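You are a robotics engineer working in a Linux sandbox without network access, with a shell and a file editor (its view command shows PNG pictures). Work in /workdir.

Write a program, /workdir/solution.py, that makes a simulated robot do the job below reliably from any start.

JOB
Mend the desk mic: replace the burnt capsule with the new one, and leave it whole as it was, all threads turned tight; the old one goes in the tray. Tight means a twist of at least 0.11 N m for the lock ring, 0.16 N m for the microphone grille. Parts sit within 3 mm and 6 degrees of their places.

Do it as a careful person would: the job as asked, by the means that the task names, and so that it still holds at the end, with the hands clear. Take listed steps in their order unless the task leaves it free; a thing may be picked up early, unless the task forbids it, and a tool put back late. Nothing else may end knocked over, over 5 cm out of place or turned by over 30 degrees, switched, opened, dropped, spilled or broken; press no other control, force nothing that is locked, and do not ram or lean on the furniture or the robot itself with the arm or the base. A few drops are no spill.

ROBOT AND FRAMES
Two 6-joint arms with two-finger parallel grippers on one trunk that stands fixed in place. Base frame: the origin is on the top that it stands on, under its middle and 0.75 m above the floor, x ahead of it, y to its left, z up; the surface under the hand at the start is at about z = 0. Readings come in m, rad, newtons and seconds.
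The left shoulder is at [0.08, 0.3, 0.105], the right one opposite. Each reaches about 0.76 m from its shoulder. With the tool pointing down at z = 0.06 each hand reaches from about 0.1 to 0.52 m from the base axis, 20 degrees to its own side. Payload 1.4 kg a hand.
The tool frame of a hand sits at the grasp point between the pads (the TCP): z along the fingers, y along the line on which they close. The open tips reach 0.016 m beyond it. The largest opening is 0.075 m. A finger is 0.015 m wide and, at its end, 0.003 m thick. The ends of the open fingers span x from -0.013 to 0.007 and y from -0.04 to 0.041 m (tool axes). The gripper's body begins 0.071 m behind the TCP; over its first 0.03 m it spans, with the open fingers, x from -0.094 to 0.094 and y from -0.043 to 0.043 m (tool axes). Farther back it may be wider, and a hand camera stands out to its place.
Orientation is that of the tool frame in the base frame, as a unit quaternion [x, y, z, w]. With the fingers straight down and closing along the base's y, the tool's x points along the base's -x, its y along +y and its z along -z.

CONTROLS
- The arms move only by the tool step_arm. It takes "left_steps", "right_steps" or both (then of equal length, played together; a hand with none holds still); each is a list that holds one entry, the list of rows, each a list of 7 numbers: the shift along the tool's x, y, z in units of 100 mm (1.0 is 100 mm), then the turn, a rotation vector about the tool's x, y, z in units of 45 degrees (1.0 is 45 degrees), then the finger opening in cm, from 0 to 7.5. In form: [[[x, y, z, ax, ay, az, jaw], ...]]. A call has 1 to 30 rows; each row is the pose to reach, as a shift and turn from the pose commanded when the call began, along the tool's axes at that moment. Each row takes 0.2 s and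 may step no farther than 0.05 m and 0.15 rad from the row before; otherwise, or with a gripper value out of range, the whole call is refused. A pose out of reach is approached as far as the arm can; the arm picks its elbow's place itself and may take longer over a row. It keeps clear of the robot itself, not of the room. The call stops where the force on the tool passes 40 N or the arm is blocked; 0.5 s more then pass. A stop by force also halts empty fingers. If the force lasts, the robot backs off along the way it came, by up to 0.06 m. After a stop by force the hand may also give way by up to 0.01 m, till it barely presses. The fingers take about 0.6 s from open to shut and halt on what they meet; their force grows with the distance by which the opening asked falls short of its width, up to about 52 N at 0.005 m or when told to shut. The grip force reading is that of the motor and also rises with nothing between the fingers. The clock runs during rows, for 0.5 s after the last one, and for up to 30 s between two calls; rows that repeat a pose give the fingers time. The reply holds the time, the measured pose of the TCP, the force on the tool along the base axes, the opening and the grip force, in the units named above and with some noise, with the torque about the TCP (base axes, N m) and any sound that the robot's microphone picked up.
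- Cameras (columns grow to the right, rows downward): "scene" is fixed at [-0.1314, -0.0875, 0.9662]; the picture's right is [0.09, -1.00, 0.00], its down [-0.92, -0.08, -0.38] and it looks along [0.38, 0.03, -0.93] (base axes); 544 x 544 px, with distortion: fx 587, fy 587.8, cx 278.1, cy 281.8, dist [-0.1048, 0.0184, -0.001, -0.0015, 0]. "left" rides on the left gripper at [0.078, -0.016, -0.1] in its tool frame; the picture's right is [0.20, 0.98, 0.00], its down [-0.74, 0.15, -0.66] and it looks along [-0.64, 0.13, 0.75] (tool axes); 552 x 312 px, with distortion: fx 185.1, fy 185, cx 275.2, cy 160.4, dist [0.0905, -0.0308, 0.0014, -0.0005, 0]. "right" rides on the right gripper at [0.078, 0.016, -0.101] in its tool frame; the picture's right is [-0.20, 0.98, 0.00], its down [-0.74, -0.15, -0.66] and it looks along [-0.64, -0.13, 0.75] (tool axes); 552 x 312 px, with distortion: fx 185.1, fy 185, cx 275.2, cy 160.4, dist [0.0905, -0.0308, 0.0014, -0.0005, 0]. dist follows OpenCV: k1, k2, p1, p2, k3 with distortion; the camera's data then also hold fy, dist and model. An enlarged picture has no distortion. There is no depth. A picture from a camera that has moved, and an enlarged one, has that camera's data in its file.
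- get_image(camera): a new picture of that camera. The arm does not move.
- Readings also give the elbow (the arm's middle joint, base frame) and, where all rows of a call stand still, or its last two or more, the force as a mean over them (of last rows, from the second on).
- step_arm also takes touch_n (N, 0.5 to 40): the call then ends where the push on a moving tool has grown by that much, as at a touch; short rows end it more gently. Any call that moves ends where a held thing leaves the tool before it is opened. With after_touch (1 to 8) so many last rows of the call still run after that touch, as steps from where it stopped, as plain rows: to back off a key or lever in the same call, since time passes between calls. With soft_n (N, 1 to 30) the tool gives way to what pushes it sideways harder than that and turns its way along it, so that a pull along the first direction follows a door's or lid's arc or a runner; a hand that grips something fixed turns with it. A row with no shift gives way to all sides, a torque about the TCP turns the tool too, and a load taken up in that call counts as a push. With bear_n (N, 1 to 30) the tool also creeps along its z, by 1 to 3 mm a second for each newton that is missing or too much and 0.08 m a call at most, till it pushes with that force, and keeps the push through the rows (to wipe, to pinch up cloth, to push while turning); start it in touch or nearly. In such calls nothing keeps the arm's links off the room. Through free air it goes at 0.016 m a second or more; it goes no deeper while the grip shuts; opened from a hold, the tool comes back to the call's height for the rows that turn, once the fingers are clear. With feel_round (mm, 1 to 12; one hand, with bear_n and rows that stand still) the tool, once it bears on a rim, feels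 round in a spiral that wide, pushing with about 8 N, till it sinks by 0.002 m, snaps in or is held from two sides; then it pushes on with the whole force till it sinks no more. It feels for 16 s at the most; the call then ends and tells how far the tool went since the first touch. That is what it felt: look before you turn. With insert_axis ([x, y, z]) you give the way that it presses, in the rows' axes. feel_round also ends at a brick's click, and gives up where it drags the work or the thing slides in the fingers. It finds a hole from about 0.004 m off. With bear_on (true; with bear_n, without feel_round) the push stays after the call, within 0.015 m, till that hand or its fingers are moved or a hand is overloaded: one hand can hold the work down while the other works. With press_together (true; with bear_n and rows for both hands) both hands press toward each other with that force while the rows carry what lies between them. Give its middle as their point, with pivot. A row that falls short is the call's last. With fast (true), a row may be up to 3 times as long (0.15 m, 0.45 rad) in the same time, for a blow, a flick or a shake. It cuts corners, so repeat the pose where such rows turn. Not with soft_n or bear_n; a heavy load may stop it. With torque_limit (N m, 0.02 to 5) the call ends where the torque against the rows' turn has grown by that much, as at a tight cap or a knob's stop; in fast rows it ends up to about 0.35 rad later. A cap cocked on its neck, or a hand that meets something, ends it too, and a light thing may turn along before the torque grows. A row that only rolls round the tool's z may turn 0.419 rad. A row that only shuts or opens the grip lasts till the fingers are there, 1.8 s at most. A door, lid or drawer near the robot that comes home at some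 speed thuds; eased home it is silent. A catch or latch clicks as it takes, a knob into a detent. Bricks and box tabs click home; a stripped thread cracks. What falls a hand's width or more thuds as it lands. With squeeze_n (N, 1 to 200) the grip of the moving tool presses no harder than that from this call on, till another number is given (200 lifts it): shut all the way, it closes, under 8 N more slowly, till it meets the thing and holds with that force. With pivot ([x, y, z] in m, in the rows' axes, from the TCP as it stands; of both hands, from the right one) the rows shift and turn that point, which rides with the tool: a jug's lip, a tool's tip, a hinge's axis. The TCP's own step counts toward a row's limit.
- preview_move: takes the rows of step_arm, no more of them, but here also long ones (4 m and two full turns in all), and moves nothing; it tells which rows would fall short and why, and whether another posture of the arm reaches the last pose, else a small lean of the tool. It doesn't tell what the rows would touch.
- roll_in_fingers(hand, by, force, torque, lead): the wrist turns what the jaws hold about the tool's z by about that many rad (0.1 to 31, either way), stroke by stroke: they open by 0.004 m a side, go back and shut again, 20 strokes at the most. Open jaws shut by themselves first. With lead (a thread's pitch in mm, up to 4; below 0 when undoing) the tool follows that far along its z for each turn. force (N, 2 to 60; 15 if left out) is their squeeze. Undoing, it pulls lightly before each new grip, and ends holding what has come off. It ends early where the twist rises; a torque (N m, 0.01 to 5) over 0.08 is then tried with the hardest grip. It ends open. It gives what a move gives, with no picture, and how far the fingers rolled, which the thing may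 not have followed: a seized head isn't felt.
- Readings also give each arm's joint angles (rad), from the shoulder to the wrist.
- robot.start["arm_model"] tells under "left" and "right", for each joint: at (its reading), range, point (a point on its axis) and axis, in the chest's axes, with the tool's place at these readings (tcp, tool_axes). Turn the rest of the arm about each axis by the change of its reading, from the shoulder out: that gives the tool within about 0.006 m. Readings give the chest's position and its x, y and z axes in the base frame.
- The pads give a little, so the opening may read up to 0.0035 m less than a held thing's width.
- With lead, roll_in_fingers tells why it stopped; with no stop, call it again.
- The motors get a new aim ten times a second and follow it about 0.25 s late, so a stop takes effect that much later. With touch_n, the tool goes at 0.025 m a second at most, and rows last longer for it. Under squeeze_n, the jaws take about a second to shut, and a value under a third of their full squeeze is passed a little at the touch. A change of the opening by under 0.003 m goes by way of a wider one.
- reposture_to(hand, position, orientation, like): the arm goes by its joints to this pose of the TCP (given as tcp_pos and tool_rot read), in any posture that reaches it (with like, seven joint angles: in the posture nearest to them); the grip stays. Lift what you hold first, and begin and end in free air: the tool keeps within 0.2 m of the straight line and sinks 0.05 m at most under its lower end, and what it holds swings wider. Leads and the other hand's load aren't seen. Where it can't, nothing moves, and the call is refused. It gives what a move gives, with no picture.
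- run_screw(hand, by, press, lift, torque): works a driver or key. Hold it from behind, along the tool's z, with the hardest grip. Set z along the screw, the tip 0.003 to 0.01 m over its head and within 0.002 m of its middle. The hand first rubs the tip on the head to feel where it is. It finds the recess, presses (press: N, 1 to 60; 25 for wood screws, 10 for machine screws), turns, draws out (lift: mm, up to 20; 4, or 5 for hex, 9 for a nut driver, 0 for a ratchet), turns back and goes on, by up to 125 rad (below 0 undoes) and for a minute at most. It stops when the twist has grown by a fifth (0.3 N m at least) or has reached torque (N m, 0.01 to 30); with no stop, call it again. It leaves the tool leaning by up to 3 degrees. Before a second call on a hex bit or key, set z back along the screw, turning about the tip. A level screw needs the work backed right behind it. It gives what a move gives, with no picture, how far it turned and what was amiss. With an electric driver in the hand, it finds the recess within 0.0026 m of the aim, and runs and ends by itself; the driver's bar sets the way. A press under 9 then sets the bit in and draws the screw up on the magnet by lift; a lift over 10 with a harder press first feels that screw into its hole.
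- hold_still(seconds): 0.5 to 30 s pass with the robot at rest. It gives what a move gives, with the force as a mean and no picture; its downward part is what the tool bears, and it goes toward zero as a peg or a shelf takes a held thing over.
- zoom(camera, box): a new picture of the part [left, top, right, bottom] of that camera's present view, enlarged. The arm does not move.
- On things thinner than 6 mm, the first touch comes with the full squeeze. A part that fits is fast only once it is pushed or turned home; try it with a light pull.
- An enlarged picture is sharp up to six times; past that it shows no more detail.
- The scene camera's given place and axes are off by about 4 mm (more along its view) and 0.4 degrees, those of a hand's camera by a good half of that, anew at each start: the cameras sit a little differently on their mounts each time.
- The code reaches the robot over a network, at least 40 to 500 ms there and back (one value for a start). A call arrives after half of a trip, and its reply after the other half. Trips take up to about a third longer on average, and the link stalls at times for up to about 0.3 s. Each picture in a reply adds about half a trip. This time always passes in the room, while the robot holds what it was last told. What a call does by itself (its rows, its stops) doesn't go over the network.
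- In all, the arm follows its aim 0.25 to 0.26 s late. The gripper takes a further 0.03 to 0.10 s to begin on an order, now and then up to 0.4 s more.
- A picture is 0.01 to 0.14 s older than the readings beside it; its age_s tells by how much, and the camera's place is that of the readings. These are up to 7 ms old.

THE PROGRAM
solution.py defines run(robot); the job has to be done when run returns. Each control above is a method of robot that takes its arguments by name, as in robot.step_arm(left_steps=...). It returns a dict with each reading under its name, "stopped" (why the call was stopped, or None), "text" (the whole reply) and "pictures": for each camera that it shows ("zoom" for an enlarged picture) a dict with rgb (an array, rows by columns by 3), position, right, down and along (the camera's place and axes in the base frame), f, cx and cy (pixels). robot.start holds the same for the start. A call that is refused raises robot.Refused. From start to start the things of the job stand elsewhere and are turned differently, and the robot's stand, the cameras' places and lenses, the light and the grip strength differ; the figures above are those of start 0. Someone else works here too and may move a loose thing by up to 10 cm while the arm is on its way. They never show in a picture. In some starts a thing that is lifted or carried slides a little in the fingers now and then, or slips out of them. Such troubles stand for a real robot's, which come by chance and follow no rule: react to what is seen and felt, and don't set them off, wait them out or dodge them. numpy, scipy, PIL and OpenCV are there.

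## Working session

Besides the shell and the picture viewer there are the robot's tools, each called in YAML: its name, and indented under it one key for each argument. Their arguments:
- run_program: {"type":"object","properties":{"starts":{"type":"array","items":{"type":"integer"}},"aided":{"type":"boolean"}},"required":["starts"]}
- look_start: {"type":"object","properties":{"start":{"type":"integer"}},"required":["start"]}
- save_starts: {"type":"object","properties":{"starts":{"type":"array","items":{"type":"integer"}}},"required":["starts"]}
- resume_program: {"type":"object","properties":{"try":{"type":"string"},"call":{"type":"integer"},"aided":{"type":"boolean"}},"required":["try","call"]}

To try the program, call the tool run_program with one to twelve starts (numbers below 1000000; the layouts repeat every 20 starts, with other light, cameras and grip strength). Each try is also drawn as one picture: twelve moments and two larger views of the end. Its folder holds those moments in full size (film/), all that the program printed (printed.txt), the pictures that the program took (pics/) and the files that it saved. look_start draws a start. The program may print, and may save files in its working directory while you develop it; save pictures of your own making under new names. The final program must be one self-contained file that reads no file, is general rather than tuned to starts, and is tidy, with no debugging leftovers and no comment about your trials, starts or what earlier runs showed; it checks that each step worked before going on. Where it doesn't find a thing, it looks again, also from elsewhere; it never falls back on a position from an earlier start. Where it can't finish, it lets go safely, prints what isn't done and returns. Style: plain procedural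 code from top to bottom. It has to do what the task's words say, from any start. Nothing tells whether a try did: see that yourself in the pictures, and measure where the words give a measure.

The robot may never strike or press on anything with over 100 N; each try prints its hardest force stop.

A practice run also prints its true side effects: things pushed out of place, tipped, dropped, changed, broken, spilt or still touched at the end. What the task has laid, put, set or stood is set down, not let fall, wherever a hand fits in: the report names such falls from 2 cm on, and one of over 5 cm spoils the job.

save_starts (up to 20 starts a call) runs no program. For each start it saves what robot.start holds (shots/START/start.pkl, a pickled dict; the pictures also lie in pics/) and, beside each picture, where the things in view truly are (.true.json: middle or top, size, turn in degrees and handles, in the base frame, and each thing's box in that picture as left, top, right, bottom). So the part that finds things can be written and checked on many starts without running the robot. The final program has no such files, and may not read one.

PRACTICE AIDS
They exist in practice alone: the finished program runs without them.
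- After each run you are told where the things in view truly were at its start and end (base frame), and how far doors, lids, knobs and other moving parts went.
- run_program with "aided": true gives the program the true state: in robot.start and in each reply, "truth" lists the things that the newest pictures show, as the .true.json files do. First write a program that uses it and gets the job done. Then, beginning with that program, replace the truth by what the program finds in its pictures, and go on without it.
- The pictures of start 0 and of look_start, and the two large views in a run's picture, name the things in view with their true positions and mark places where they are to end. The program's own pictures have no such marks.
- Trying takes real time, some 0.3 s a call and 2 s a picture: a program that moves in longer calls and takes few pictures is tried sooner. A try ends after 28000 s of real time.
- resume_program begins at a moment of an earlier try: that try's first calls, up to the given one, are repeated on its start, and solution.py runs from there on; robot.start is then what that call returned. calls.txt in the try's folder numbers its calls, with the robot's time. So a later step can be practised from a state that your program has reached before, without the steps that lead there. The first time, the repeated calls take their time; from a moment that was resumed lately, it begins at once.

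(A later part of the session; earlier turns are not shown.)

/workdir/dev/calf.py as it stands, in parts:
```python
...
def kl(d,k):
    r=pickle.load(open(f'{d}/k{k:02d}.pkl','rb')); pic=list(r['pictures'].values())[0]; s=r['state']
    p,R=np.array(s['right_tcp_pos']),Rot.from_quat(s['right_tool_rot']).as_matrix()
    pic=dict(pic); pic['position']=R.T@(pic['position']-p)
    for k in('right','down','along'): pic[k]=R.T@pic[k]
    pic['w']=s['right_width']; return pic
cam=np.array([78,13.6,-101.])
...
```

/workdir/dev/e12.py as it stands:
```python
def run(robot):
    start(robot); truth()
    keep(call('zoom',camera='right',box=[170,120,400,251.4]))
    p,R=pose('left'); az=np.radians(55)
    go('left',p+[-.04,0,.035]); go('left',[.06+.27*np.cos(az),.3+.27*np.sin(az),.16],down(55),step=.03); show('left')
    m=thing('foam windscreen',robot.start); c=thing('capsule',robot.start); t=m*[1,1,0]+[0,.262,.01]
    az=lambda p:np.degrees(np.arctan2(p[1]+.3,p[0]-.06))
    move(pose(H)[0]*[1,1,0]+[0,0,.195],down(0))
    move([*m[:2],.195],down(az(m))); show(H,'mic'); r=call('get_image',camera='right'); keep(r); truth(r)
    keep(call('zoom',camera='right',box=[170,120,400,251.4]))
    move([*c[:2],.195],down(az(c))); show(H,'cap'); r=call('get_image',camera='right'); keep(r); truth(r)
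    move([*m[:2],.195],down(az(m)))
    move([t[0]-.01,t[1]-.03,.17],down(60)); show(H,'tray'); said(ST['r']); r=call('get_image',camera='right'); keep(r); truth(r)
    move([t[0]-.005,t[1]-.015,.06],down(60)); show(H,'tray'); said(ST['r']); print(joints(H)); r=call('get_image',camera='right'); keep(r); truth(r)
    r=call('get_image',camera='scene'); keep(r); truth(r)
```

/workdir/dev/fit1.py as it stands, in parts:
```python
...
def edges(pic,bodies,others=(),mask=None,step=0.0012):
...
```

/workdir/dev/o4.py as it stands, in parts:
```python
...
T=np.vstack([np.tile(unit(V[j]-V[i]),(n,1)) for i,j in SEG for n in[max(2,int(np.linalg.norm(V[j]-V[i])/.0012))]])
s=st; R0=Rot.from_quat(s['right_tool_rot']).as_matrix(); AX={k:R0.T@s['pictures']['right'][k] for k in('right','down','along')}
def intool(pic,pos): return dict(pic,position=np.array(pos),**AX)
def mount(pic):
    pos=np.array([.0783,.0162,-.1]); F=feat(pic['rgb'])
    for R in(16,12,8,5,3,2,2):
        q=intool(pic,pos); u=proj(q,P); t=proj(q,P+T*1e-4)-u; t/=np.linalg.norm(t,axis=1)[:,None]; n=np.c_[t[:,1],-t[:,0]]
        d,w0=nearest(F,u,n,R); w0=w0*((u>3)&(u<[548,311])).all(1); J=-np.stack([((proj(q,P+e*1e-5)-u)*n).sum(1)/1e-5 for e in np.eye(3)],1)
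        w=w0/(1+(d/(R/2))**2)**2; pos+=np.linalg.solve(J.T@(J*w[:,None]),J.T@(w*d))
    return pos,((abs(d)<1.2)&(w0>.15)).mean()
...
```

```bash
mkdir -p /workdir/src && cd /workdir && cat > src/a_head.py <<'EOF'
"""Mends the desk mic with the right arm.

The mic is taken apart from the top, its parts are stood on the board, the burnt capsule
goes in the tray, and everything goes back round the new capsule. All parts are round, so
each is located by fitting the edges of its profile to a picture from the hand's camera.
"""
import cv2
import numpy as np
from scipy.optimize import least_squares

UP = np.array([0.0, 0.0, 1.0])
S = {}  # what is known of the robot and of the things on the board


class Trouble(Exception):
    """A step did not work."""


class Slipped(Trouble):
    """The held part has left the fingers."""


# ---------------------------------------------------------------- the parts

def profile(*points):
    """Rows of (radius in mm, height in mm, 1 where the corner shows as a line)."""
    return np.array(points, float) * [1e-3, 1e-3, 1]


def shoulder(radius, height, rounding):
    return [(radius - rounding * (1 - np.cos(t)), height - rounding * (1 - np.sin(t)), 0)
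            for t in np.linspace(0, np.pi / 2, 4)]


def dome(radius, height, rounding):
    return profile((0, 0, 0), (radius, 0, 0), *shoulder(radius, height, rounding), (0, height, 0))


CAPSULE = profile((0, 0, 0), (10, 0, 0), (11, 1, 0), (11, 12, 0), (13.6, 12, 0), (13.6, 12.8, 1),
                  (11.05, 12.8, 0), (11.05, 33, 0), (10, 34, 1), (9, 34, 1), (0, 34, 0))
SHAPE = {
    "mic": profile((0, 0, 0), (46, 0, 0), *shoulder(46, 11.3, 2.5), (7.5, 11.3, 0), (7.5, 23, 0),
                   (14, 23, 0), (22.75, 30, 0), (22.75, 73.8, 1), (19.8, 73.8, 1), (19.8, 80.4, 0),
                   (18.55, 82, 1), (14.6, 82, 1), (14.6, 88.5, 0), (13.7, 90, 1), (12, 90, 1),
                   (0, 90, 0)),
    "burnt capsule": CAPSULE,
    "capsule": CAPSULE,
    "lock ring": profile((0, 0, 0), (18, 0, 0), (18, 11.2, 0), (17.5, 12, 1), (11.4, 12, 1),
                         (0, 12, 0)),
    "liner": dome(17.1, 26, 3.5),
    "grille": dome(22.4, 62.1, 6),
    "windscreen": dome(28.85, 53.1, 5.3),
}
# Height of a part's foot over the mic's foot when it is home.
SEAT = {"mic": 0.0, "burnt capsule": 0.078, "capsule": 0.078, "lock ring": 0.083,
        "liner": 0.095, "grille": 0.074, "windscreen": 0.090}
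# Height of the TCP over a part's foot, width at the pads and squeeze when it is held.
GRASP = {"burnt capsule": (0.032, 0.022, 20), "capsule": (0.032, 0.022, 20),
         "lock ring": (0.0185, 0.036, 30), "liner": (0.021, 0.0345, 14),
         "grille": (0.030, 0.045, 30), "windscreen": (0.024, 0.058, 14)}
# Twist at which a threaded part's last stroke is stopped, N m.
TWIST = {"lock ring": 0.15, "grille": 0.20}
THREAD = 0.004  # length of both threads
PITCH = 0.001

EOF
cat > src/b_arm.py <<'EOF'

# ---------------------------------------------------------------- the arm

JOINTS = [0, 1, 3, 4, 5, 6]
STICK = np.array([6, 10, 8, 8, 9, 7]) * 1e-3  # how far friction lets a joint trail, rad
STIFF = np.array([80, 80, 80, 10, 10, 10.0])  # N m / rad
TIP = 0.016


def unit(v):
    return v / np.linalg.norm(v)


def turn(vector):
    return cv2.Rodrigues(np.asarray(vector, float))[0]


def angle(R):
    return cv2.Rodrigues(R)[0].ravel()


def down(yaw, axis=UP):
    """The tool pointing down along axis, with its camera looking towards yaw (degrees)."""
    return turn(np.cross(UP, axis)) @ turn(UP * np.radians(yaw)) @ np.diag([-1.0, 1, -1])


def call(control, **arguments):
    reply = getattr(S["robot"], control)(**arguments)
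    if "right_width" in reply:
        S["reading"] = reply
    return reply


def joints(hand="right"):
    return np.array(S["reading"][hand + "_joint angles"])[JOINTS]


def forward(q, hand="right"):
    """TCP, tool axes and Jacobian at these joint angles."""
    model = S["model"][hand]
    R, shift = np.eye(3), np.array(S["reading"]["chest position"]).round(3)
    axes, points = [], []
    for i, value in zip(JOINTS, q):
        axis, point = unit(np.array(model["axis"][i])), np.array(model["point"][i])
        axes.append(R @ axis)
        points.append(R @ point + shift)
        R = R @ turn(axis * (value - model["at"][i]))
        shift = points[-1] - R @ point
    p = R @ model["tcp"] + shift
    left, _, right = np.linalg.svd(np.array(model["tool_axes"]).T)
    return p, R @ left @ right, np.r_[np.cross(axes, p - points).T, np.transpose(axes)]


def pose():
    """Where the hand is, with the measured errors of its wrist joints taken out."""
    return forward(joints() + S["zero"])[:2]


def heading():
    R = pose()[1]
    return np.degrees(np.arctan2(-R[1, 0], -R[0, 0]))


def azimuth(p):
    x, y = np.subtract(p[:2], S["model"]["right"]["point"][0][:2])
    return np.degrees(np.arctan2(y, x))


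def solve(p, R, q, pivot):
    """Joint angles for a pose. Where a joint runs out, the hand leans outwards about a point
    pivot beyond the TCP."""
    low, high = np.array(S["model"]["right"]["range"])[JOINTS].T + [[0.02], [-0.02]]
    low[2] = 0.3
    for _ in range(40):
        p0, R0, J = forward(q + S["zero"])
        lever = R0[:, 2] * pivot
        weight = 0.2 * (np.eye(3) - 0.99 * np.outer(J[3:, 3], J[3:, 3]))
        A = np.r_[J[:3] + np.cross(J[3:].T, lever).T, weight @ J[3:]]
        error = np.r_[p + R[:, 2] * pivot - p0 - lever, weight @ angle(R @ R0.T)]
        step = np.linalg.lstsq(A, error, rcond=None)[0]
        stuck = ((q >= high) & (step > 0)) | ((q <= low) & (step < 0))
        if stuck.any():
            step = np.linalg.lstsq(A * ~stuck, error, rcond=None)[0]
        last, q = q, np.clip(q + step * 0.25 / max(0.25, abs(step).max()), low, high)
        if abs(q - last).max() < 1e-4:
            break
    return q


def play(aims, hand="right", **options):
    """Takes the commanded joints through aims, of which the first is the present command."""
    path = [aims[0]]
    for q in aims[1:]:
        start = path[-1]
        (p0, R0, _), (p1, R1, _) = forward(start, hand), forward(q, hand)
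        count = max(np.linalg.norm(p1 - p0) / 0.04,
                    np.linalg.norm(angle(R0.T @ R1)) / (0.42 if options.get("fast") else 0.145))
        path += list(np.linspace(start, q, int(count) + 2)[1:])
    for first in range(0, len(path) - 1, 30):
        (p0, R0, _), *poses = [forward(q, hand) for q in path[first:first + 31]]
        rows = [[*(R0.T @ (p - p0) * 10), *(angle(R0.T @ R) / (np.pi / 4)), S["jaw"][hand]]
                for p, R, _ in poses]
        stopped = call("step_arm", **{hand + "_steps": [rows]}, **options)["stopped"]
        if stopped:
            return stopped
    return None


def follow(poses, press=0.0, lead=0.9, **options):
    """Moves through poses, leading each joint by its friction and pushing down with press (N).
    Returns why it was stopped, or None."""
    start = last = joints()
    lag, moved = np.clip(S["lag"], -1.3 * STICK, 1.3 * STICK), np.zeros(6, bool)
    aims = [start + S["lag"]]
    pivot = S["held"]["foot"][2] if S["held"] else TIP
    for p, R in poses:
        q = solve(p, R, last, pivot)
        moving = abs(q - last) > 0.0012
        lag = np.where(moving, np.sign(q - last) * STICK * lead, lag)
        last, moved = np.where(moving, q, last), moved | moving
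        aims.append(last + lag - forward(q)[2][2] * press / STIFF)
    if len(poses) == 1:
        aims[1:] = [aims[0] + (aims[1] - aims[0]) * part for part in (0.5, 0.8, 1)]
    stopped = play(aims, **options)
    left_over = aims[-1] - joints()
    if stopped:
        S["lag"] = np.zeros(6)
    elif press:
        S["lag"] = left_over
    else:
        slid = np.where(moved, np.sign(lag) * STICK * 0.85, lag)
        S["lag"] = np.where(abs(joints() - start) > 0.0015, slid,
                            np.clip(left_over, -1.3 * STICK, 1.3 * STICK))
    if S["held"] and (stopped and "left the" in stopped or not holds(S["held"]["name"])):
        raise Slipped("the %s slipped out of the fingers" % S["held"]["name"])
    return stopped


def move(p, R=None, step=0.02, **options):
    """Moves the hand on a straight line."""
    p0, R0 = pose()
    R = R0 if R is None else R
    swing = angle(R @ R0.T)
    if np.linalg.norm(swing) > 1:
        yaw = np.degrees(np.arctan2(-R[1, 0], -R[0, 0]))
        change = (yaw - azimuth(p) + 180) % 360 - (heading() - azimuth(p0) + 180) % 360
        spin = UP * np.radians(change + azimuth(p) - azimuth(p0))
    else:
        spin = np.zeros(3)
    swing = angle(R @ (turn(spin) @ R0).T)
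    count = 1 + int(max(np.linalg.norm(p - p0) / step,
                        np.linalg.norm(spin + swing) / (0.26 if options.get("fast") else 0.13)))
    parts = np.arange(1, count + 1) / count
    return follow([(p0 + (p - p0) * t, turn(swing * t) @ turn(spin * t) @ R0) for t in parts],
                  **options)


def settle(p, R, within=0.0008):
    """Moves the hand to a pose and trims off what friction leaves over."""
    for attempt in range(4):
        stopped = move(p, R, step=0.012, lead=0.75 if attempt else 0.9)
        if stopped or np.linalg.norm(pose()[0] - p) < within:
            break
    if stopped or np.linalg.norm(pose()[0] - p) > 0.006:
        raise Trouble("the hand can't get to its place")


def jaws(width, **options):
    S["jaw"]["right"] = float(np.clip(width * 100, 0, 7.5))
    call("step_arm", right_steps=[[[0, 0, 0, 0, 0, 0, S["jaw"]["right"]]]], **options)


def holds(name):
    return -0.004 < S["reading"]["right_width"] - GRASP[name][1] < 0.003

EOF
cat > src/c_see.py <<'EOF'

# ---------------------------------------------------------------- seeing

# Outlines of the two open fingers as the hand's camera sees them, in tool axes.
FINGERS = np.array([[(9.7, -55.4, -47.8), (7.7, -43.8, -13.4), (5.6, -40.5, 16.4),
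                     (5.6, -37.3, 15.2), (-6.6, -37.7, 15.6), (-30, -35.9, -23.1)],
                    [(9.7, 58.9, -53), (7.7, 44.4, -14), (5.6, 40.2, 16.6),
                     (5.6, 37.5, 14.9), (-6.6, 37.2, 12.6), (-30, 37.3, -24.1)]]) / 1000
AXES = ("right", "down", "along")


def project(picture, P):
    offset = P - picture["position"]
    depth = np.maximum(offset @ picture["along"], 1e-3)
    x, y = offset @ picture["right"] / depth, offset @ picture["down"] / depth
    if "dist" in picture:
        k1, k2, p1, p2, k3 = picture["dist"]
        r2 = np.minimum(x * x + y * y, 3.2)
        gain = 1 + r2 * (k1 + r2 * (k2 + r2 * k3))
        x, y = (x * gain + 2 * p1 * x * y + p2 * (r2 + 2 * x * x),
                y * gain + 2 * p2 * x * y + p1 * (r2 + 2 * y * y))
    return np.stack([picture["f"] * x + picture["cx"],
                     picture.get("fy", picture["f"]) * y + picture["cy"]], -1)


def in_frame(picture, u):
    return ((u > 3) & (u < np.array(picture["rgb"].shape[1::-1]) - 4)).all(-1)


def from_hand(picture):
    """The picture with its camera placed by the hand's pose and the measured mount."""
    p, R = pose()
    return dict(picture, position=p + R @ S["mount"]["position"], tool=(p, R),
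                gap=S["reading"]["right_width"] / 2, **{k: R @ S["mount"][k] for k in AXES})


def wide_view():
    return from_hand(call("get_image", camera="right")["pictures"]["right"])


def close_view(P, margin):
    """An enlarged picture from the hand that shows the points P with a margin (m) round them."""
    camera = from_hand(S["lens"])
    u = project(camera, P)
    reach = margin * camera["f"] / np.mean((P - camera["position"]) @ camera["along"])
    size = np.array(camera["rgb"].shape[1::-1], float)
    half = size / 2 * np.clip(((np.ptp(u, axis=0) + 2 * reach) / size).max(), 0.2, 0.99)
    middle = np.clip((u.max(0) + u.min(0)) / 2, half, size - half)
    box = [float(v) for v in np.r_[middle - half, middle + half]]
    return from_hand(call("zoom", camera="right", box=box)["pictures"]["zoom"])


def body(name, foot, axis=UP):
    return {"name": name, "foot": np.array(foot, float), "axis": np.array(axis, float)}


def radius(name):
    return SHAPE[name][:, 0].max()


def height(name):
    return SHAPE[name][-1, 1]


def circle(part, r, h, count=12):
    x = unit(np.cross(part["axis"], [0.3, 0.9, 0.1]))
    t = np.arange(count)[:, None] * 2 * np.pi / count
    y = np.cross(part["axis"], x)
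    return part["foot"] + part["axis"] * h + r * (np.cos(t) * x + np.sin(t) * y)


def hull(parts):
    return np.vstack([circle(part, r, h) for part in parts for r, h, _ in SHAPE[part["name"]]])


def outline(part, eye, step):
    """Points and tangents of the silhouette and the marked corners of a round part."""
    shape, axis = SHAPE[part["name"]], part["axis"]
    corners = shape[:, :2]
    eye_h = (eye - part["foot"]) @ axis
    towards = eye - part["foot"] - eye_h * axis
    eye_r = np.linalg.norm(towards)
    sides = np.diff(corners, axis=0)
    lengths = np.linalg.norm(sides, axis=1)
    sides /= lengths[:, None]
    rows = []
    for i, (dr, dh) in enumerate(sides):
        r, h = corners[i]
        if dh > 1e-6 and abs(cos := (dh * r - dr * (h - eye_h)) / (dh * eye_r)) < 1:
            count = max(1, int(lengths[i] / step))
            t = (np.arange(count)[:, None] + 0.5) / count * lengths[i]
            for sin in np.sqrt(1 - cos * cos) * np.array([1, -1]):
                tangent = np.array([dr * cos, dr * sin, dh])
                rows.append(np.c_[[r * cos, r * sin, h] + t * tangent, 0 * t + tangent])
        if i:
            count = int(2 * np.pi * r / step) + 1
            t = (np.arange(count) + 0.5) * 2 * np.pi / count
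            cos, sin = np.cos(t), np.sin(t)
            below, above = [side[1] * (r - eye_r * cos) < side[0] * (h - eye_h)
                            for side in sides[i - 1:i + 1]]
            convex = sides[i - 1, 0] * dh - sides[i - 1, 1] * dr > 1e-9
            shown = ((below != above) & convex) | (below & above & (shape[i, 2] > 0))
            rows.append(np.c_[r * cos, r * sin, h + 0 * t, -sin, cos, 0 * t][shown])
    rows = np.vstack(rows)
    frame = np.array([towards / eye_r, np.cross(axis, towards / eye_r), axis])
    return part["foot"] + rows[:, :3] @ frame, rows[:, 3:] @ frame


def hidden(picture, P, parts):
    """Which points lie behind one of the parts or behind the gripper."""
    rays = picture["position"] - P
    distance = np.linalg.norm(rays, axis=1)
    rays /= distance[:, None]
    steps = np.r_[0.0005:0.01:0.001, 0.01:0.15:0.002]
    Q = P[:, None] + np.minimum(steps, distance[:, None])[..., None] * rays[:, None]
    covered = np.zeros(len(P), bool)
    for part in parts:
        shape, q = SHAPE[part["name"]], Q - part["foot"]
        h = q @ part["axis"]
        r = np.sqrt(np.maximum((q * q).sum(-1) - h * h, 0))
        skin = np.interp(h, shape[:, 1] + np.arange(len(shape)) * 1e-8, shape[:, 0])
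        covered |= ((r < skin - 0.0003) & (h > 0.0002) & (h < shape[-1, 1] - 0.0002)).any(1)
    if "tool" in picture:
        p, R = picture["tool"]
        steps = np.minimum(np.arange(0.06, 0.16, 0.0015), distance[:, None])
        x, y, z = np.moveaxis((picture["position"] - steps[..., None] * rays[:, None] - p) @ R, 2, 0)
        back, out = TIP + 0.001 - z, abs(y) - picture["gap"]
        covered |= ((back > 0) & (out > 0.0006) & (x < 0.007 + 0.07 * back)
                    & (out < np.interp(back, [0, 0.031, 0.07], [0.004, 0.008, 0.023]))
                    & (x > np.interp(back, [0, 0.04, 0.088], [-0.008, -0.031, -0.094]))).any(1)
        covered |= rays @ R[:, 0] > -2.05 * (rays @ R[:, 2])
    return covered


def edge_points(picture, parts, others, step=0.0012):
    P, T = map(np.vstack, zip(*[outline(part, picture["position"], step) for part in parts]))
    seen = ~hidden(picture, P, parts + others)
    return P[seen], T[seen]


def normals(picture, P, T):
    u = project(picture, P)
    along = project(picture, P + T * 1e-4) - u
    return u, along[:, ::-1] * [1, -1] / (np.linalg.norm(along, axis=1)[:, None] + 1e-12)


def tones(picture, blur):
    """Log colours, with hue weighted over brightness so that shadows count for less."""
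    logs = np.log(cv2.GaussianBlur(picture["rgb"].astype(np.float32), (0, 0), blur) + 25)
    grey = logs.mean(2, keepdims=True)
    return 0.6 * grey + 1.5 * (logs - grey)


def sample(image, u):
    u = u.astype(np.float32)
    return cv2.remap(image, u[..., 0], u[..., 1], cv2.INTER_LINEAR, borderMode=cv2.BORDER_REPLICATE)


def nearest_edges(image, u, n, reach):
    """For each point, the distance along its normal to the likeliest edge, and that edge's weight."""
    s = np.arange(-reach - 1, reach + 1.01, 0.5)
    strip = u[:, None] + s[:, None] * n[:, None]
    values = sum(sample(image, strip + k * n[:, None, ::-1] * [1, -1]) for k in (-1.5, 0, 1.5)) / 3
    s, slope = s[2:-2], np.linalg.norm(values[:, 4:] - values[:, :-4], axis=2)
    before, at, after = slope[:, :-2], slope[:, 1:-1], slope[:, 2:]
    peaks = np.where((at >= before) & (at > after), at, 0)
    best = np.arange(len(u)), (peaks * np.exp(-0.5 * (s[1:-1] / reach) ** 2)).argmax(1)
    bend = np.minimum(before[best] - 2 * at[best] + after[best], -1e-6)
    distance = s[1:-1][best[1]] + 0.5 * np.clip(0.5 * (before[best] - after[best]) / bend, -1, 1)
    return distance, np.clip(peaks[best] / 0.25, 0, 1) ** 2


def pull_to_edges(picture, image, P, T, reach, prior, so_far, centre):
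    """One robust step of the shift and turn (about centre) that lays the points on edges.
    Also gives the share of the points that then lie on one."""
    u, n = normals(picture, P, T)
    distance, strength = nearest_edges(image, u, n, reach)
    J = np.stack([((project(picture, P + (e[:3] + np.cross(e[3:], P - centre)) * 1e-5) - u) * n)
                  .sum(1) / 1e-5 for e in np.eye(6)], 1)
    x = np.zeros(6)
    for scale in np.geomspace(reach, max(0.6, reach / 5), 6):
        weight = strength / (1 + ((distance - J @ x) / scale) ** 2) ** 2 / 8
        x = np.linalg.solve(J.T @ (J * weight[:, None]) + prior,
                            J.T @ (weight * distance) - prior @ so_far)
    return x, np.mean((abs(distance - J @ x) < 1.3) & (strength > 0.08))


def shifted(parts, shift, rotation=(0, 0, 0), centre=0):
    R = turn(rotation)
    return [body(part["name"], centre + R @ (part["foot"] - centre) + shift, R @ part["axis"])
            for part in parts]


def fit(picture, parts, others, spread, frame=np.eye(3)):
    """Moves the parts as one onto the picture's edges. spread is how far they may be off, as a
    shift and a turn along the axes of frame. Gives the parts and the share of edges found."""
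    image, both = tones(picture, 0.8), np.kron(np.eye(2), frame)
    prior, so_far = both @ np.diag(np.power(spread, -2.0)) @ both.T, np.zeros(6)
    for reach in (10, 7, 5, 3, 2, 2):
        P, T = edge_points(picture, parts, others)
        seen = in_frame(picture, project(picture, P))
        if seen.sum() < 25:
            return parts, 0.0
        centre = parts[0]["foot"]
        x, share = pull_to_edges(picture, image, P[seen], T[seen], reach, prior, so_far, centre)
        parts, so_far = shifted(parts, x[:3], x[3:], centre), so_far + x
    return parts, share


def slopes(picture, blur):
    image = tones(picture, blur)
    return [cv2.Sobel(image, -1, *order) * blur / 8 for order in ((1, 0), (0, 1))]


def edge_scores(picture, gradient, P, T, shifts):
    """How well the edge points match the picture at each of the shifts, from 0 to 1."""
    n = normals(picture, P, T)[1]
    u = project(picture, shifts[:, None] + P)
    across = sample(gradient[0], u) * n[:, :1] + sample(gradient[1], u) * n[:, 1:]
    along = sample(gradient[1], u) * n[:, :1] - sample(gradient[0], u) * n[:, 1:]
    match = np.linalg.norm(across, axis=2) - np.linalg.norm(along, axis=2)
    return (np.clip(match / 0.06, -0.5, 1) * in_frame(picture, u)).mean(1)


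def grid(first, second, reach, step):
    t = np.arange(-reach, reach + 1e-9, step)
    return (t[:, None, None] * first + t[:, None] * second).reshape(-1, 3)


def slide(picture, guesses, others, shifts, step):
    """Of several guesses at a group of parts, the one that matches best at its best shift."""
    depth = np.linalg.norm(guesses[0][0]["foot"] - picture["position"])
    gradient = slopes(picture, max(1.0, 0.6 * step * picture["f"] / depth))
    best = -1, guesses[0]
    for parts in guesses:
        P, T = edge_points(picture, parts, others, 0.003)
        if len(P) > 10:
            scores = edge_scores(picture, gradient, P, T, shifts)
            if scores.max() > best[0]:
                best = scores.max(), shifted(parts, shifts[scores.argmax()])
    return best[1]


def measure_mount():
    """Finds where the hand's camera really sits, from the open fingers in its picture."""
    P, T = [], []
    for a, b in zip(FINGERS[:, :-1].reshape(-1, 3), FINGERS[:, 1:].reshape(-1, 3)):
        count = max(2, int(np.linalg.norm(b - a) / 0.0012))
        P += [a + (b - a) * (i + 0.5) / count for i in range(count)]
        T += [unit(b - a)] * count
    P, T = np.array(P), np.array(T)
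    p, R = pose()
    picture = dict(close_view(p + P @ R.T, 0.008), **S["mount"])
    shifts = np.vstack([grid(picture["right"], picture["down"], 0.007, 0.0007) + picture["along"] * t
                        for t in np.arange(-0.009, 0.01, 0.003)])
    shift = shifts[edge_scores(picture, slopes(picture, 1.5), P, T, shifts).argmax()]
    image, prior = tones(picture, 0.8), np.diag([1e4] * 3 + [1e14] * 3)
    for reach in (6, 4, 3, 2, 2):
        x, share = pull_to_edges(picture, image, P + shift, T, reach, prior, np.zeros(6), 0)
        shift = shift + x[:3]
    if share > 0.7:
        S["mount"]["position"] = S["mount"]["position"] - shift
    return share > 0.7

EOF
```

```text
(no output)
```

```bash
cd /workdir; ls; ls src dev runs; cat src/a_head.py
```

```text
dev
pics
runs
shots
solution.py
src
start0
dev:
cal.py
calf.py
dims.pkl
e1.py
e10.py
e11.py
e12.py
e2.py
e3.py
e4.py
e5.py
e6.py
e7.py
e8.py
e9.py
fit0.py
fit1.py
kin.py
lib0.py
lib1.py
o1.py
o2.py
o3.py
o4.py
off.py
sc0.png
sc12.png
sc18.png
sc6.png
t.png
tile.py

runs:
002_start14
003_start3
004_start10
005_start10
006_start10
006_start8
007_start10
008_start10
009_start17
010_start10
011_start10
012_start10
013_start10
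014_start10
015_start0
015_start1
015_start11
015_start18
015_start19
015_start2
015_start4
015_start5
015_start6
015_start7
015_start8
015_start9

src:
a_head.py
b_arm.py
c_see.py
"""Mends the desk mic with the right arm.

The mic is taken apart from the top, its parts are stood on the board, the burnt capsule
goes in the tray, and everything goes back round the new capsule. All parts are round, so
each is located by fitting the edges of its profile to a picture from the hand's camera.
"""
import cv2
import numpy as np
from scipy.optimize import least_squares

UP = np.array([0.0, 0.0, 1.0])
S = {}  # what is known of the robot and of the things on the board


class Trouble(Exception):
    """A step did not work."""


class Slipped(Trouble):
    """The held part has left the fingers."""


# ---------------------------------------------------------------- the parts

def profile(*points):
    """Rows of (radius in mm, height in mm, 1 where the corner shows as a line)."""
    return np.array(points, float) * [1e-3, 1e-3, 1]


def shoulder(radius, height, rounding):
    return [(radius - rounding * (1 - np.cos(t)), height - rounding * (1 - np.sin(t)), 0)
            for t in np.linspace(0, np.pi / 2, 4)]


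def dome(radius, height, rounding):
    return profile((0, 0, 0), (radius, 0, 0), *shoulder(radius, height, rounding), (0, height, 0))


CAPSULE = profile((0, 0, 0), (10, 0, 0), (11, 1, 0), (11, 12, 0), (13.6, 12, 0), (13.6, 12.8, 1),
                  (11.05, 12.8, 0), (11.05, 33, 0), (10, 34, 1), (9, 34, 1), (0, 34, 0))
SHAPE = {
    "mic": profile((0, 0, 0), (46, 0, 0), *shoulder(46, 11.3, 2.5), (7.5, 11.3, 0), (7.5, 23, 0),
                   (14, 23, 0), (22.75, 30, 0), (22.75, 73.8, 1), (19.8, 73.8, 1), (19.8, 80.4, 0),
                   (18.55, 82, 1), (14.6, 82, 1), (14.6, 88.5, 0), (13.7, 90, 1), (12, 90, 1),
                   (0, 90, 0)),
    "burnt capsule": CAPSULE,
    "capsule": CAPSULE,
    "lock ring": profile((0, 0, 0), (18, 0, 0), (18, 11.2, 0), (17.5, 12, 1), (11.4, 12, 1),
                         (0, 12, 0)),
    "liner": dome(17.1, 26, 3.5),
    "grille": dome(22.4, 62.1, 6),
    "windscreen": dome(28.85, 53.1, 5.3),
}
# Height of a part's foot over the mic's foot when it is home.
SEAT = {"mic": 0.0, "burnt capsule": 0.078, "capsule": 0.078, "lock ring": 0.083,
        "liner": 0.095, "grille": 0.074, "windscreen": 0.090}
# Height of the TCP over a part's foot, width at the pads and squeeze when it is held.
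GRASP = {"burnt capsule": (0.032, 0.022, 20), "capsule": (0.032, 0.022, 20),
         "lock ring": (0.0185, 0.036, 30), "liner": (0.021, 0.0345, 14),
         "grille": (0.030, 0.045, 30), "windscreen": (0.024, 0.058, 14)}
# Twist at which a threaded part's last stroke is stopped, N m.
TWIST = {"lock ring": 0.15, "grille": 0.20}
THREAD = 0.004  # length of both threads
PITCH = 0.001
```

```bash
cd /workdir; cat src/b_arm.py
```

```text
# ---------------------------------------------------------------- the arm

JOINTS = [0, 1, 3, 4, 5, 6]
STICK = np.array([6, 10, 8, 8, 9, 7]) * 1e-3  # how far friction lets a joint trail, rad
STIFF = np.array([80, 80, 80, 10, 10, 10.0])  # N m / rad
TIP = 0.016


def unit(v):
    return v / np.linalg.norm(v)


def turn(vector):
    return cv2.Rodrigues(np.asarray(vector, float))[0]


def angle(R):
    return cv2.Rodrigues(R)[0].ravel()


def down(yaw, axis=UP):
    """The tool pointing down along axis, with its camera looking towards yaw (degrees)."""
    return turn(np.cross(UP, axis)) @ turn(UP * np.radians(yaw)) @ np.diag([-1.0, 1, -1])


def call(control, **arguments):
    reply = getattr(S["robot"], control)(**arguments)
    if "right_width" in reply:
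        S["reading"] = reply
    return reply


def joints(hand="right"):
    return np.array(S["reading"][hand + "_joint angles"])[JOINTS]


def forward(q, hand="right"):
    """TCP, tool axes and Jacobian at these joint angles."""
    model = S["model"][hand]
    R, shift = np.eye(3), np.array(S["reading"]["chest position"]).round(3)
    axes, points = [], []
    for i, value in zip(JOINTS, q):
        axis, point = unit(np.array(model["axis"][i])), np.array(model["point"][i])
        axes.append(R @ axis)
        points.append(R @ point + shift)
        R = R @ turn(axis * (value - model["at"][i]))
        shift = points[-1] - R @ point
    p = R @ model["tcp"] + shift
    left, _, right = np.linalg.svd(np.array(model["tool_axes"]).T)
    return p, R @ left @ right, np.r_[np.cross(axes, p - points).T, np.transpose(axes)]


def pose():
    """Where the hand is, with the measured errors of its wrist joints taken out."""
    return forward(joints() + S["zero"])[:2]


def heading():
    R = pose()[1]
    return np.degrees(np.arctan2(-R[1, 0], -R[0, 0]))


def azimuth(p):
    x, y = np.subtract(p[:2], S["model"]["right"]["point"][0][:2])
    return np.degrees(np.arctan2(y, x))


def solve(p, R, q, pivot):
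    """Joint angles for a pose. Where a joint runs out, the hand leans outwards about a point
    pivot beyond the TCP."""
    low, high = np.array(S["model"]["right"]["range"])[JOINTS].T + [[0.02], [-0.02]]
    low[2] = 0.3
    for _ in range(40):
        p0, R0, J = forward(q + S["zero"])
        lever = R0[:, 2] * pivot
        weight = 0.2 * (np.eye(3) - 0.99 * np.outer(J[3:, 3], J[3:, 3]))
        A = np.r_[J[:3] + np.cross(J[3:].T, lever).T, weight @ J[3:]]
        error = np.r_[p + R[:, 2] * pivot - p0 - lever, weight @ angle(R @ R0.T)]
        step = np.linalg.lstsq(A, error, rcond=None)[0]
        stuck = ((q >= high) & (step > 0)) | ((q <= low) & (step < 0))
        if stuck.any():
            step = np.linalg.lstsq(A * ~stuck, error, rcond=None)[0]
        last, q = q, np.clip(q + step * 0.25 / max(0.25, abs(step).max()), low, high)
        if abs(q - last).max() < 1e-4:
            break
    return q


def play(aims, hand="right", **options):
    """Takes the commanded joints through aims, of which the first is the present command."""
    path = [aims[0]]
    for q in aims[1:]:
        start = path[-1]
        (p0, R0, _), (p1, R1, _) = forward(start, hand), forward(q, hand)
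        count = max(np.linalg.norm(p1 - p0) / 0.04,
                    np.linalg.norm(angle(R0.T @ R1)) / (0.42 if options.get("fast") else 0.145))
        path += list(np.linspace(start, q, int(count) + 2)[1:])
    for first in range(0, len(path) - 1, 30):
        (p0, R0, _), *poses = [forward(q, hand) for q in path[first:first + 31]]
        rows = [[*(R0.T @ (p - p0) * 10), *(angle(R0.T @ R) / (np.pi / 4)), S["jaw"][hand]]
                for p, R, _ in poses]
        stopped = call("step_arm", **{hand + "_steps": [rows]}, **options)["stopped"]
        if stopped:
            return stopped
    return None


def follow(poses, press=0.0, lead=0.9, **options):
    """Moves through poses, leading each joint by its friction and pushing down with press (N).
    Returns why it was stopped, or None."""
    start = last = joints()
    lag, moved = np.clip(S["lag"], -1.3 * STICK, 1.3 * STICK), np.zeros(6, bool)
    aims = [start + S["lag"]]
    pivot = S["held"]["foot"][2] if S["held"] else TIP
    for p, R in poses:
        q = solve(p, R, last, pivot)
        moving = abs(q - last) > 0.0012
        lag = np.where(moving, np.sign(q - last) * STICK * lead, lag)
        last, moved = np.where(moving, q, last), moved | moving
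        aims.append(last + lag - forward(q)[2][2] * press / STIFF)
    if len(poses) == 1:
        aims[1:] = [aims[0] + (aims[1] - aims[0]) * part for part in (0.5, 0.8, 1)]
    stopped = play(aims, **options)
    left_over = aims[-1] - joints()
    if stopped:
        S["lag"] = np.zeros(6)
    elif press:
        S["lag"] = left_over
    else:
        slid = np.where(moved, np.sign(lag) * STICK * 0.85, lag)
        S["lag"] = np.where(abs(joints() - start) > 0.0015, slid,
                            np.clip(left_over, -1.3 * STICK, 1.3 * STICK))
    if S["held"] and (stopped and "left the" in stopped or not holds(S["held"]["name"])):
        raise Slipped("the %s slipped out of the fingers" % S["held"]["name"])
    return stopped


def move(p, R=None, step=0.02, **options):
    """Moves the hand on a straight line."""
    p0, R0 = pose()
    R = R0 if R is None else R
    swing = angle(R @ R0.T)
    if np.linalg.norm(swing) > 1:
        yaw = np.degrees(np.arctan2(-R[1, 0], -R[0, 0]))
        change = (yaw - azimuth(p) + 180) % 360 - (heading() - azimuth(p0) + 180) % 360
        spin = UP * np.radians(change + azimuth(p) - azimuth(p0))
    else:
        spin = np.zeros(3)
    swing = angle(R @ (turn(spin) @ R0).T)
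    count = 1 + int(max(np.linalg.norm(p - p0) / step,
                        np.linalg.norm(spin + swing) / (0.26 if options.get("fast") else 0.13)))
    parts = np.arange(1, count + 1) / count
    return follow([(p0 + (p - p0) * t, turn(swing * t) @ turn(spin * t) @ R0) for t in parts],
                  **options)


def settle(p, R, within=0.0008):
    """Moves the hand to a pose and trims off what friction leaves over."""
    for attempt in range(4):
        stopped = move(p, R, step=0.012, lead=0.75 if attempt else 0.9)
        if stopped or np.linalg.norm(pose()[0] - p) < within:
            break
    if stopped or np.linalg.norm(pose()[0] - p) > 0.006:
        raise Trouble("the hand can't get to its place")


def jaws(width, **options):
    S["jaw"]["right"] = float(np.clip(width * 100, 0, 7.5))
    call("step_arm", right_steps=[[[0, 0, 0, 0, 0, 0, S["jaw"]["right"]]]], **options)


def holds(name):
    return -0.004 < S["reading"]["right_width"] - GRASP[name][1] < 0.003
```

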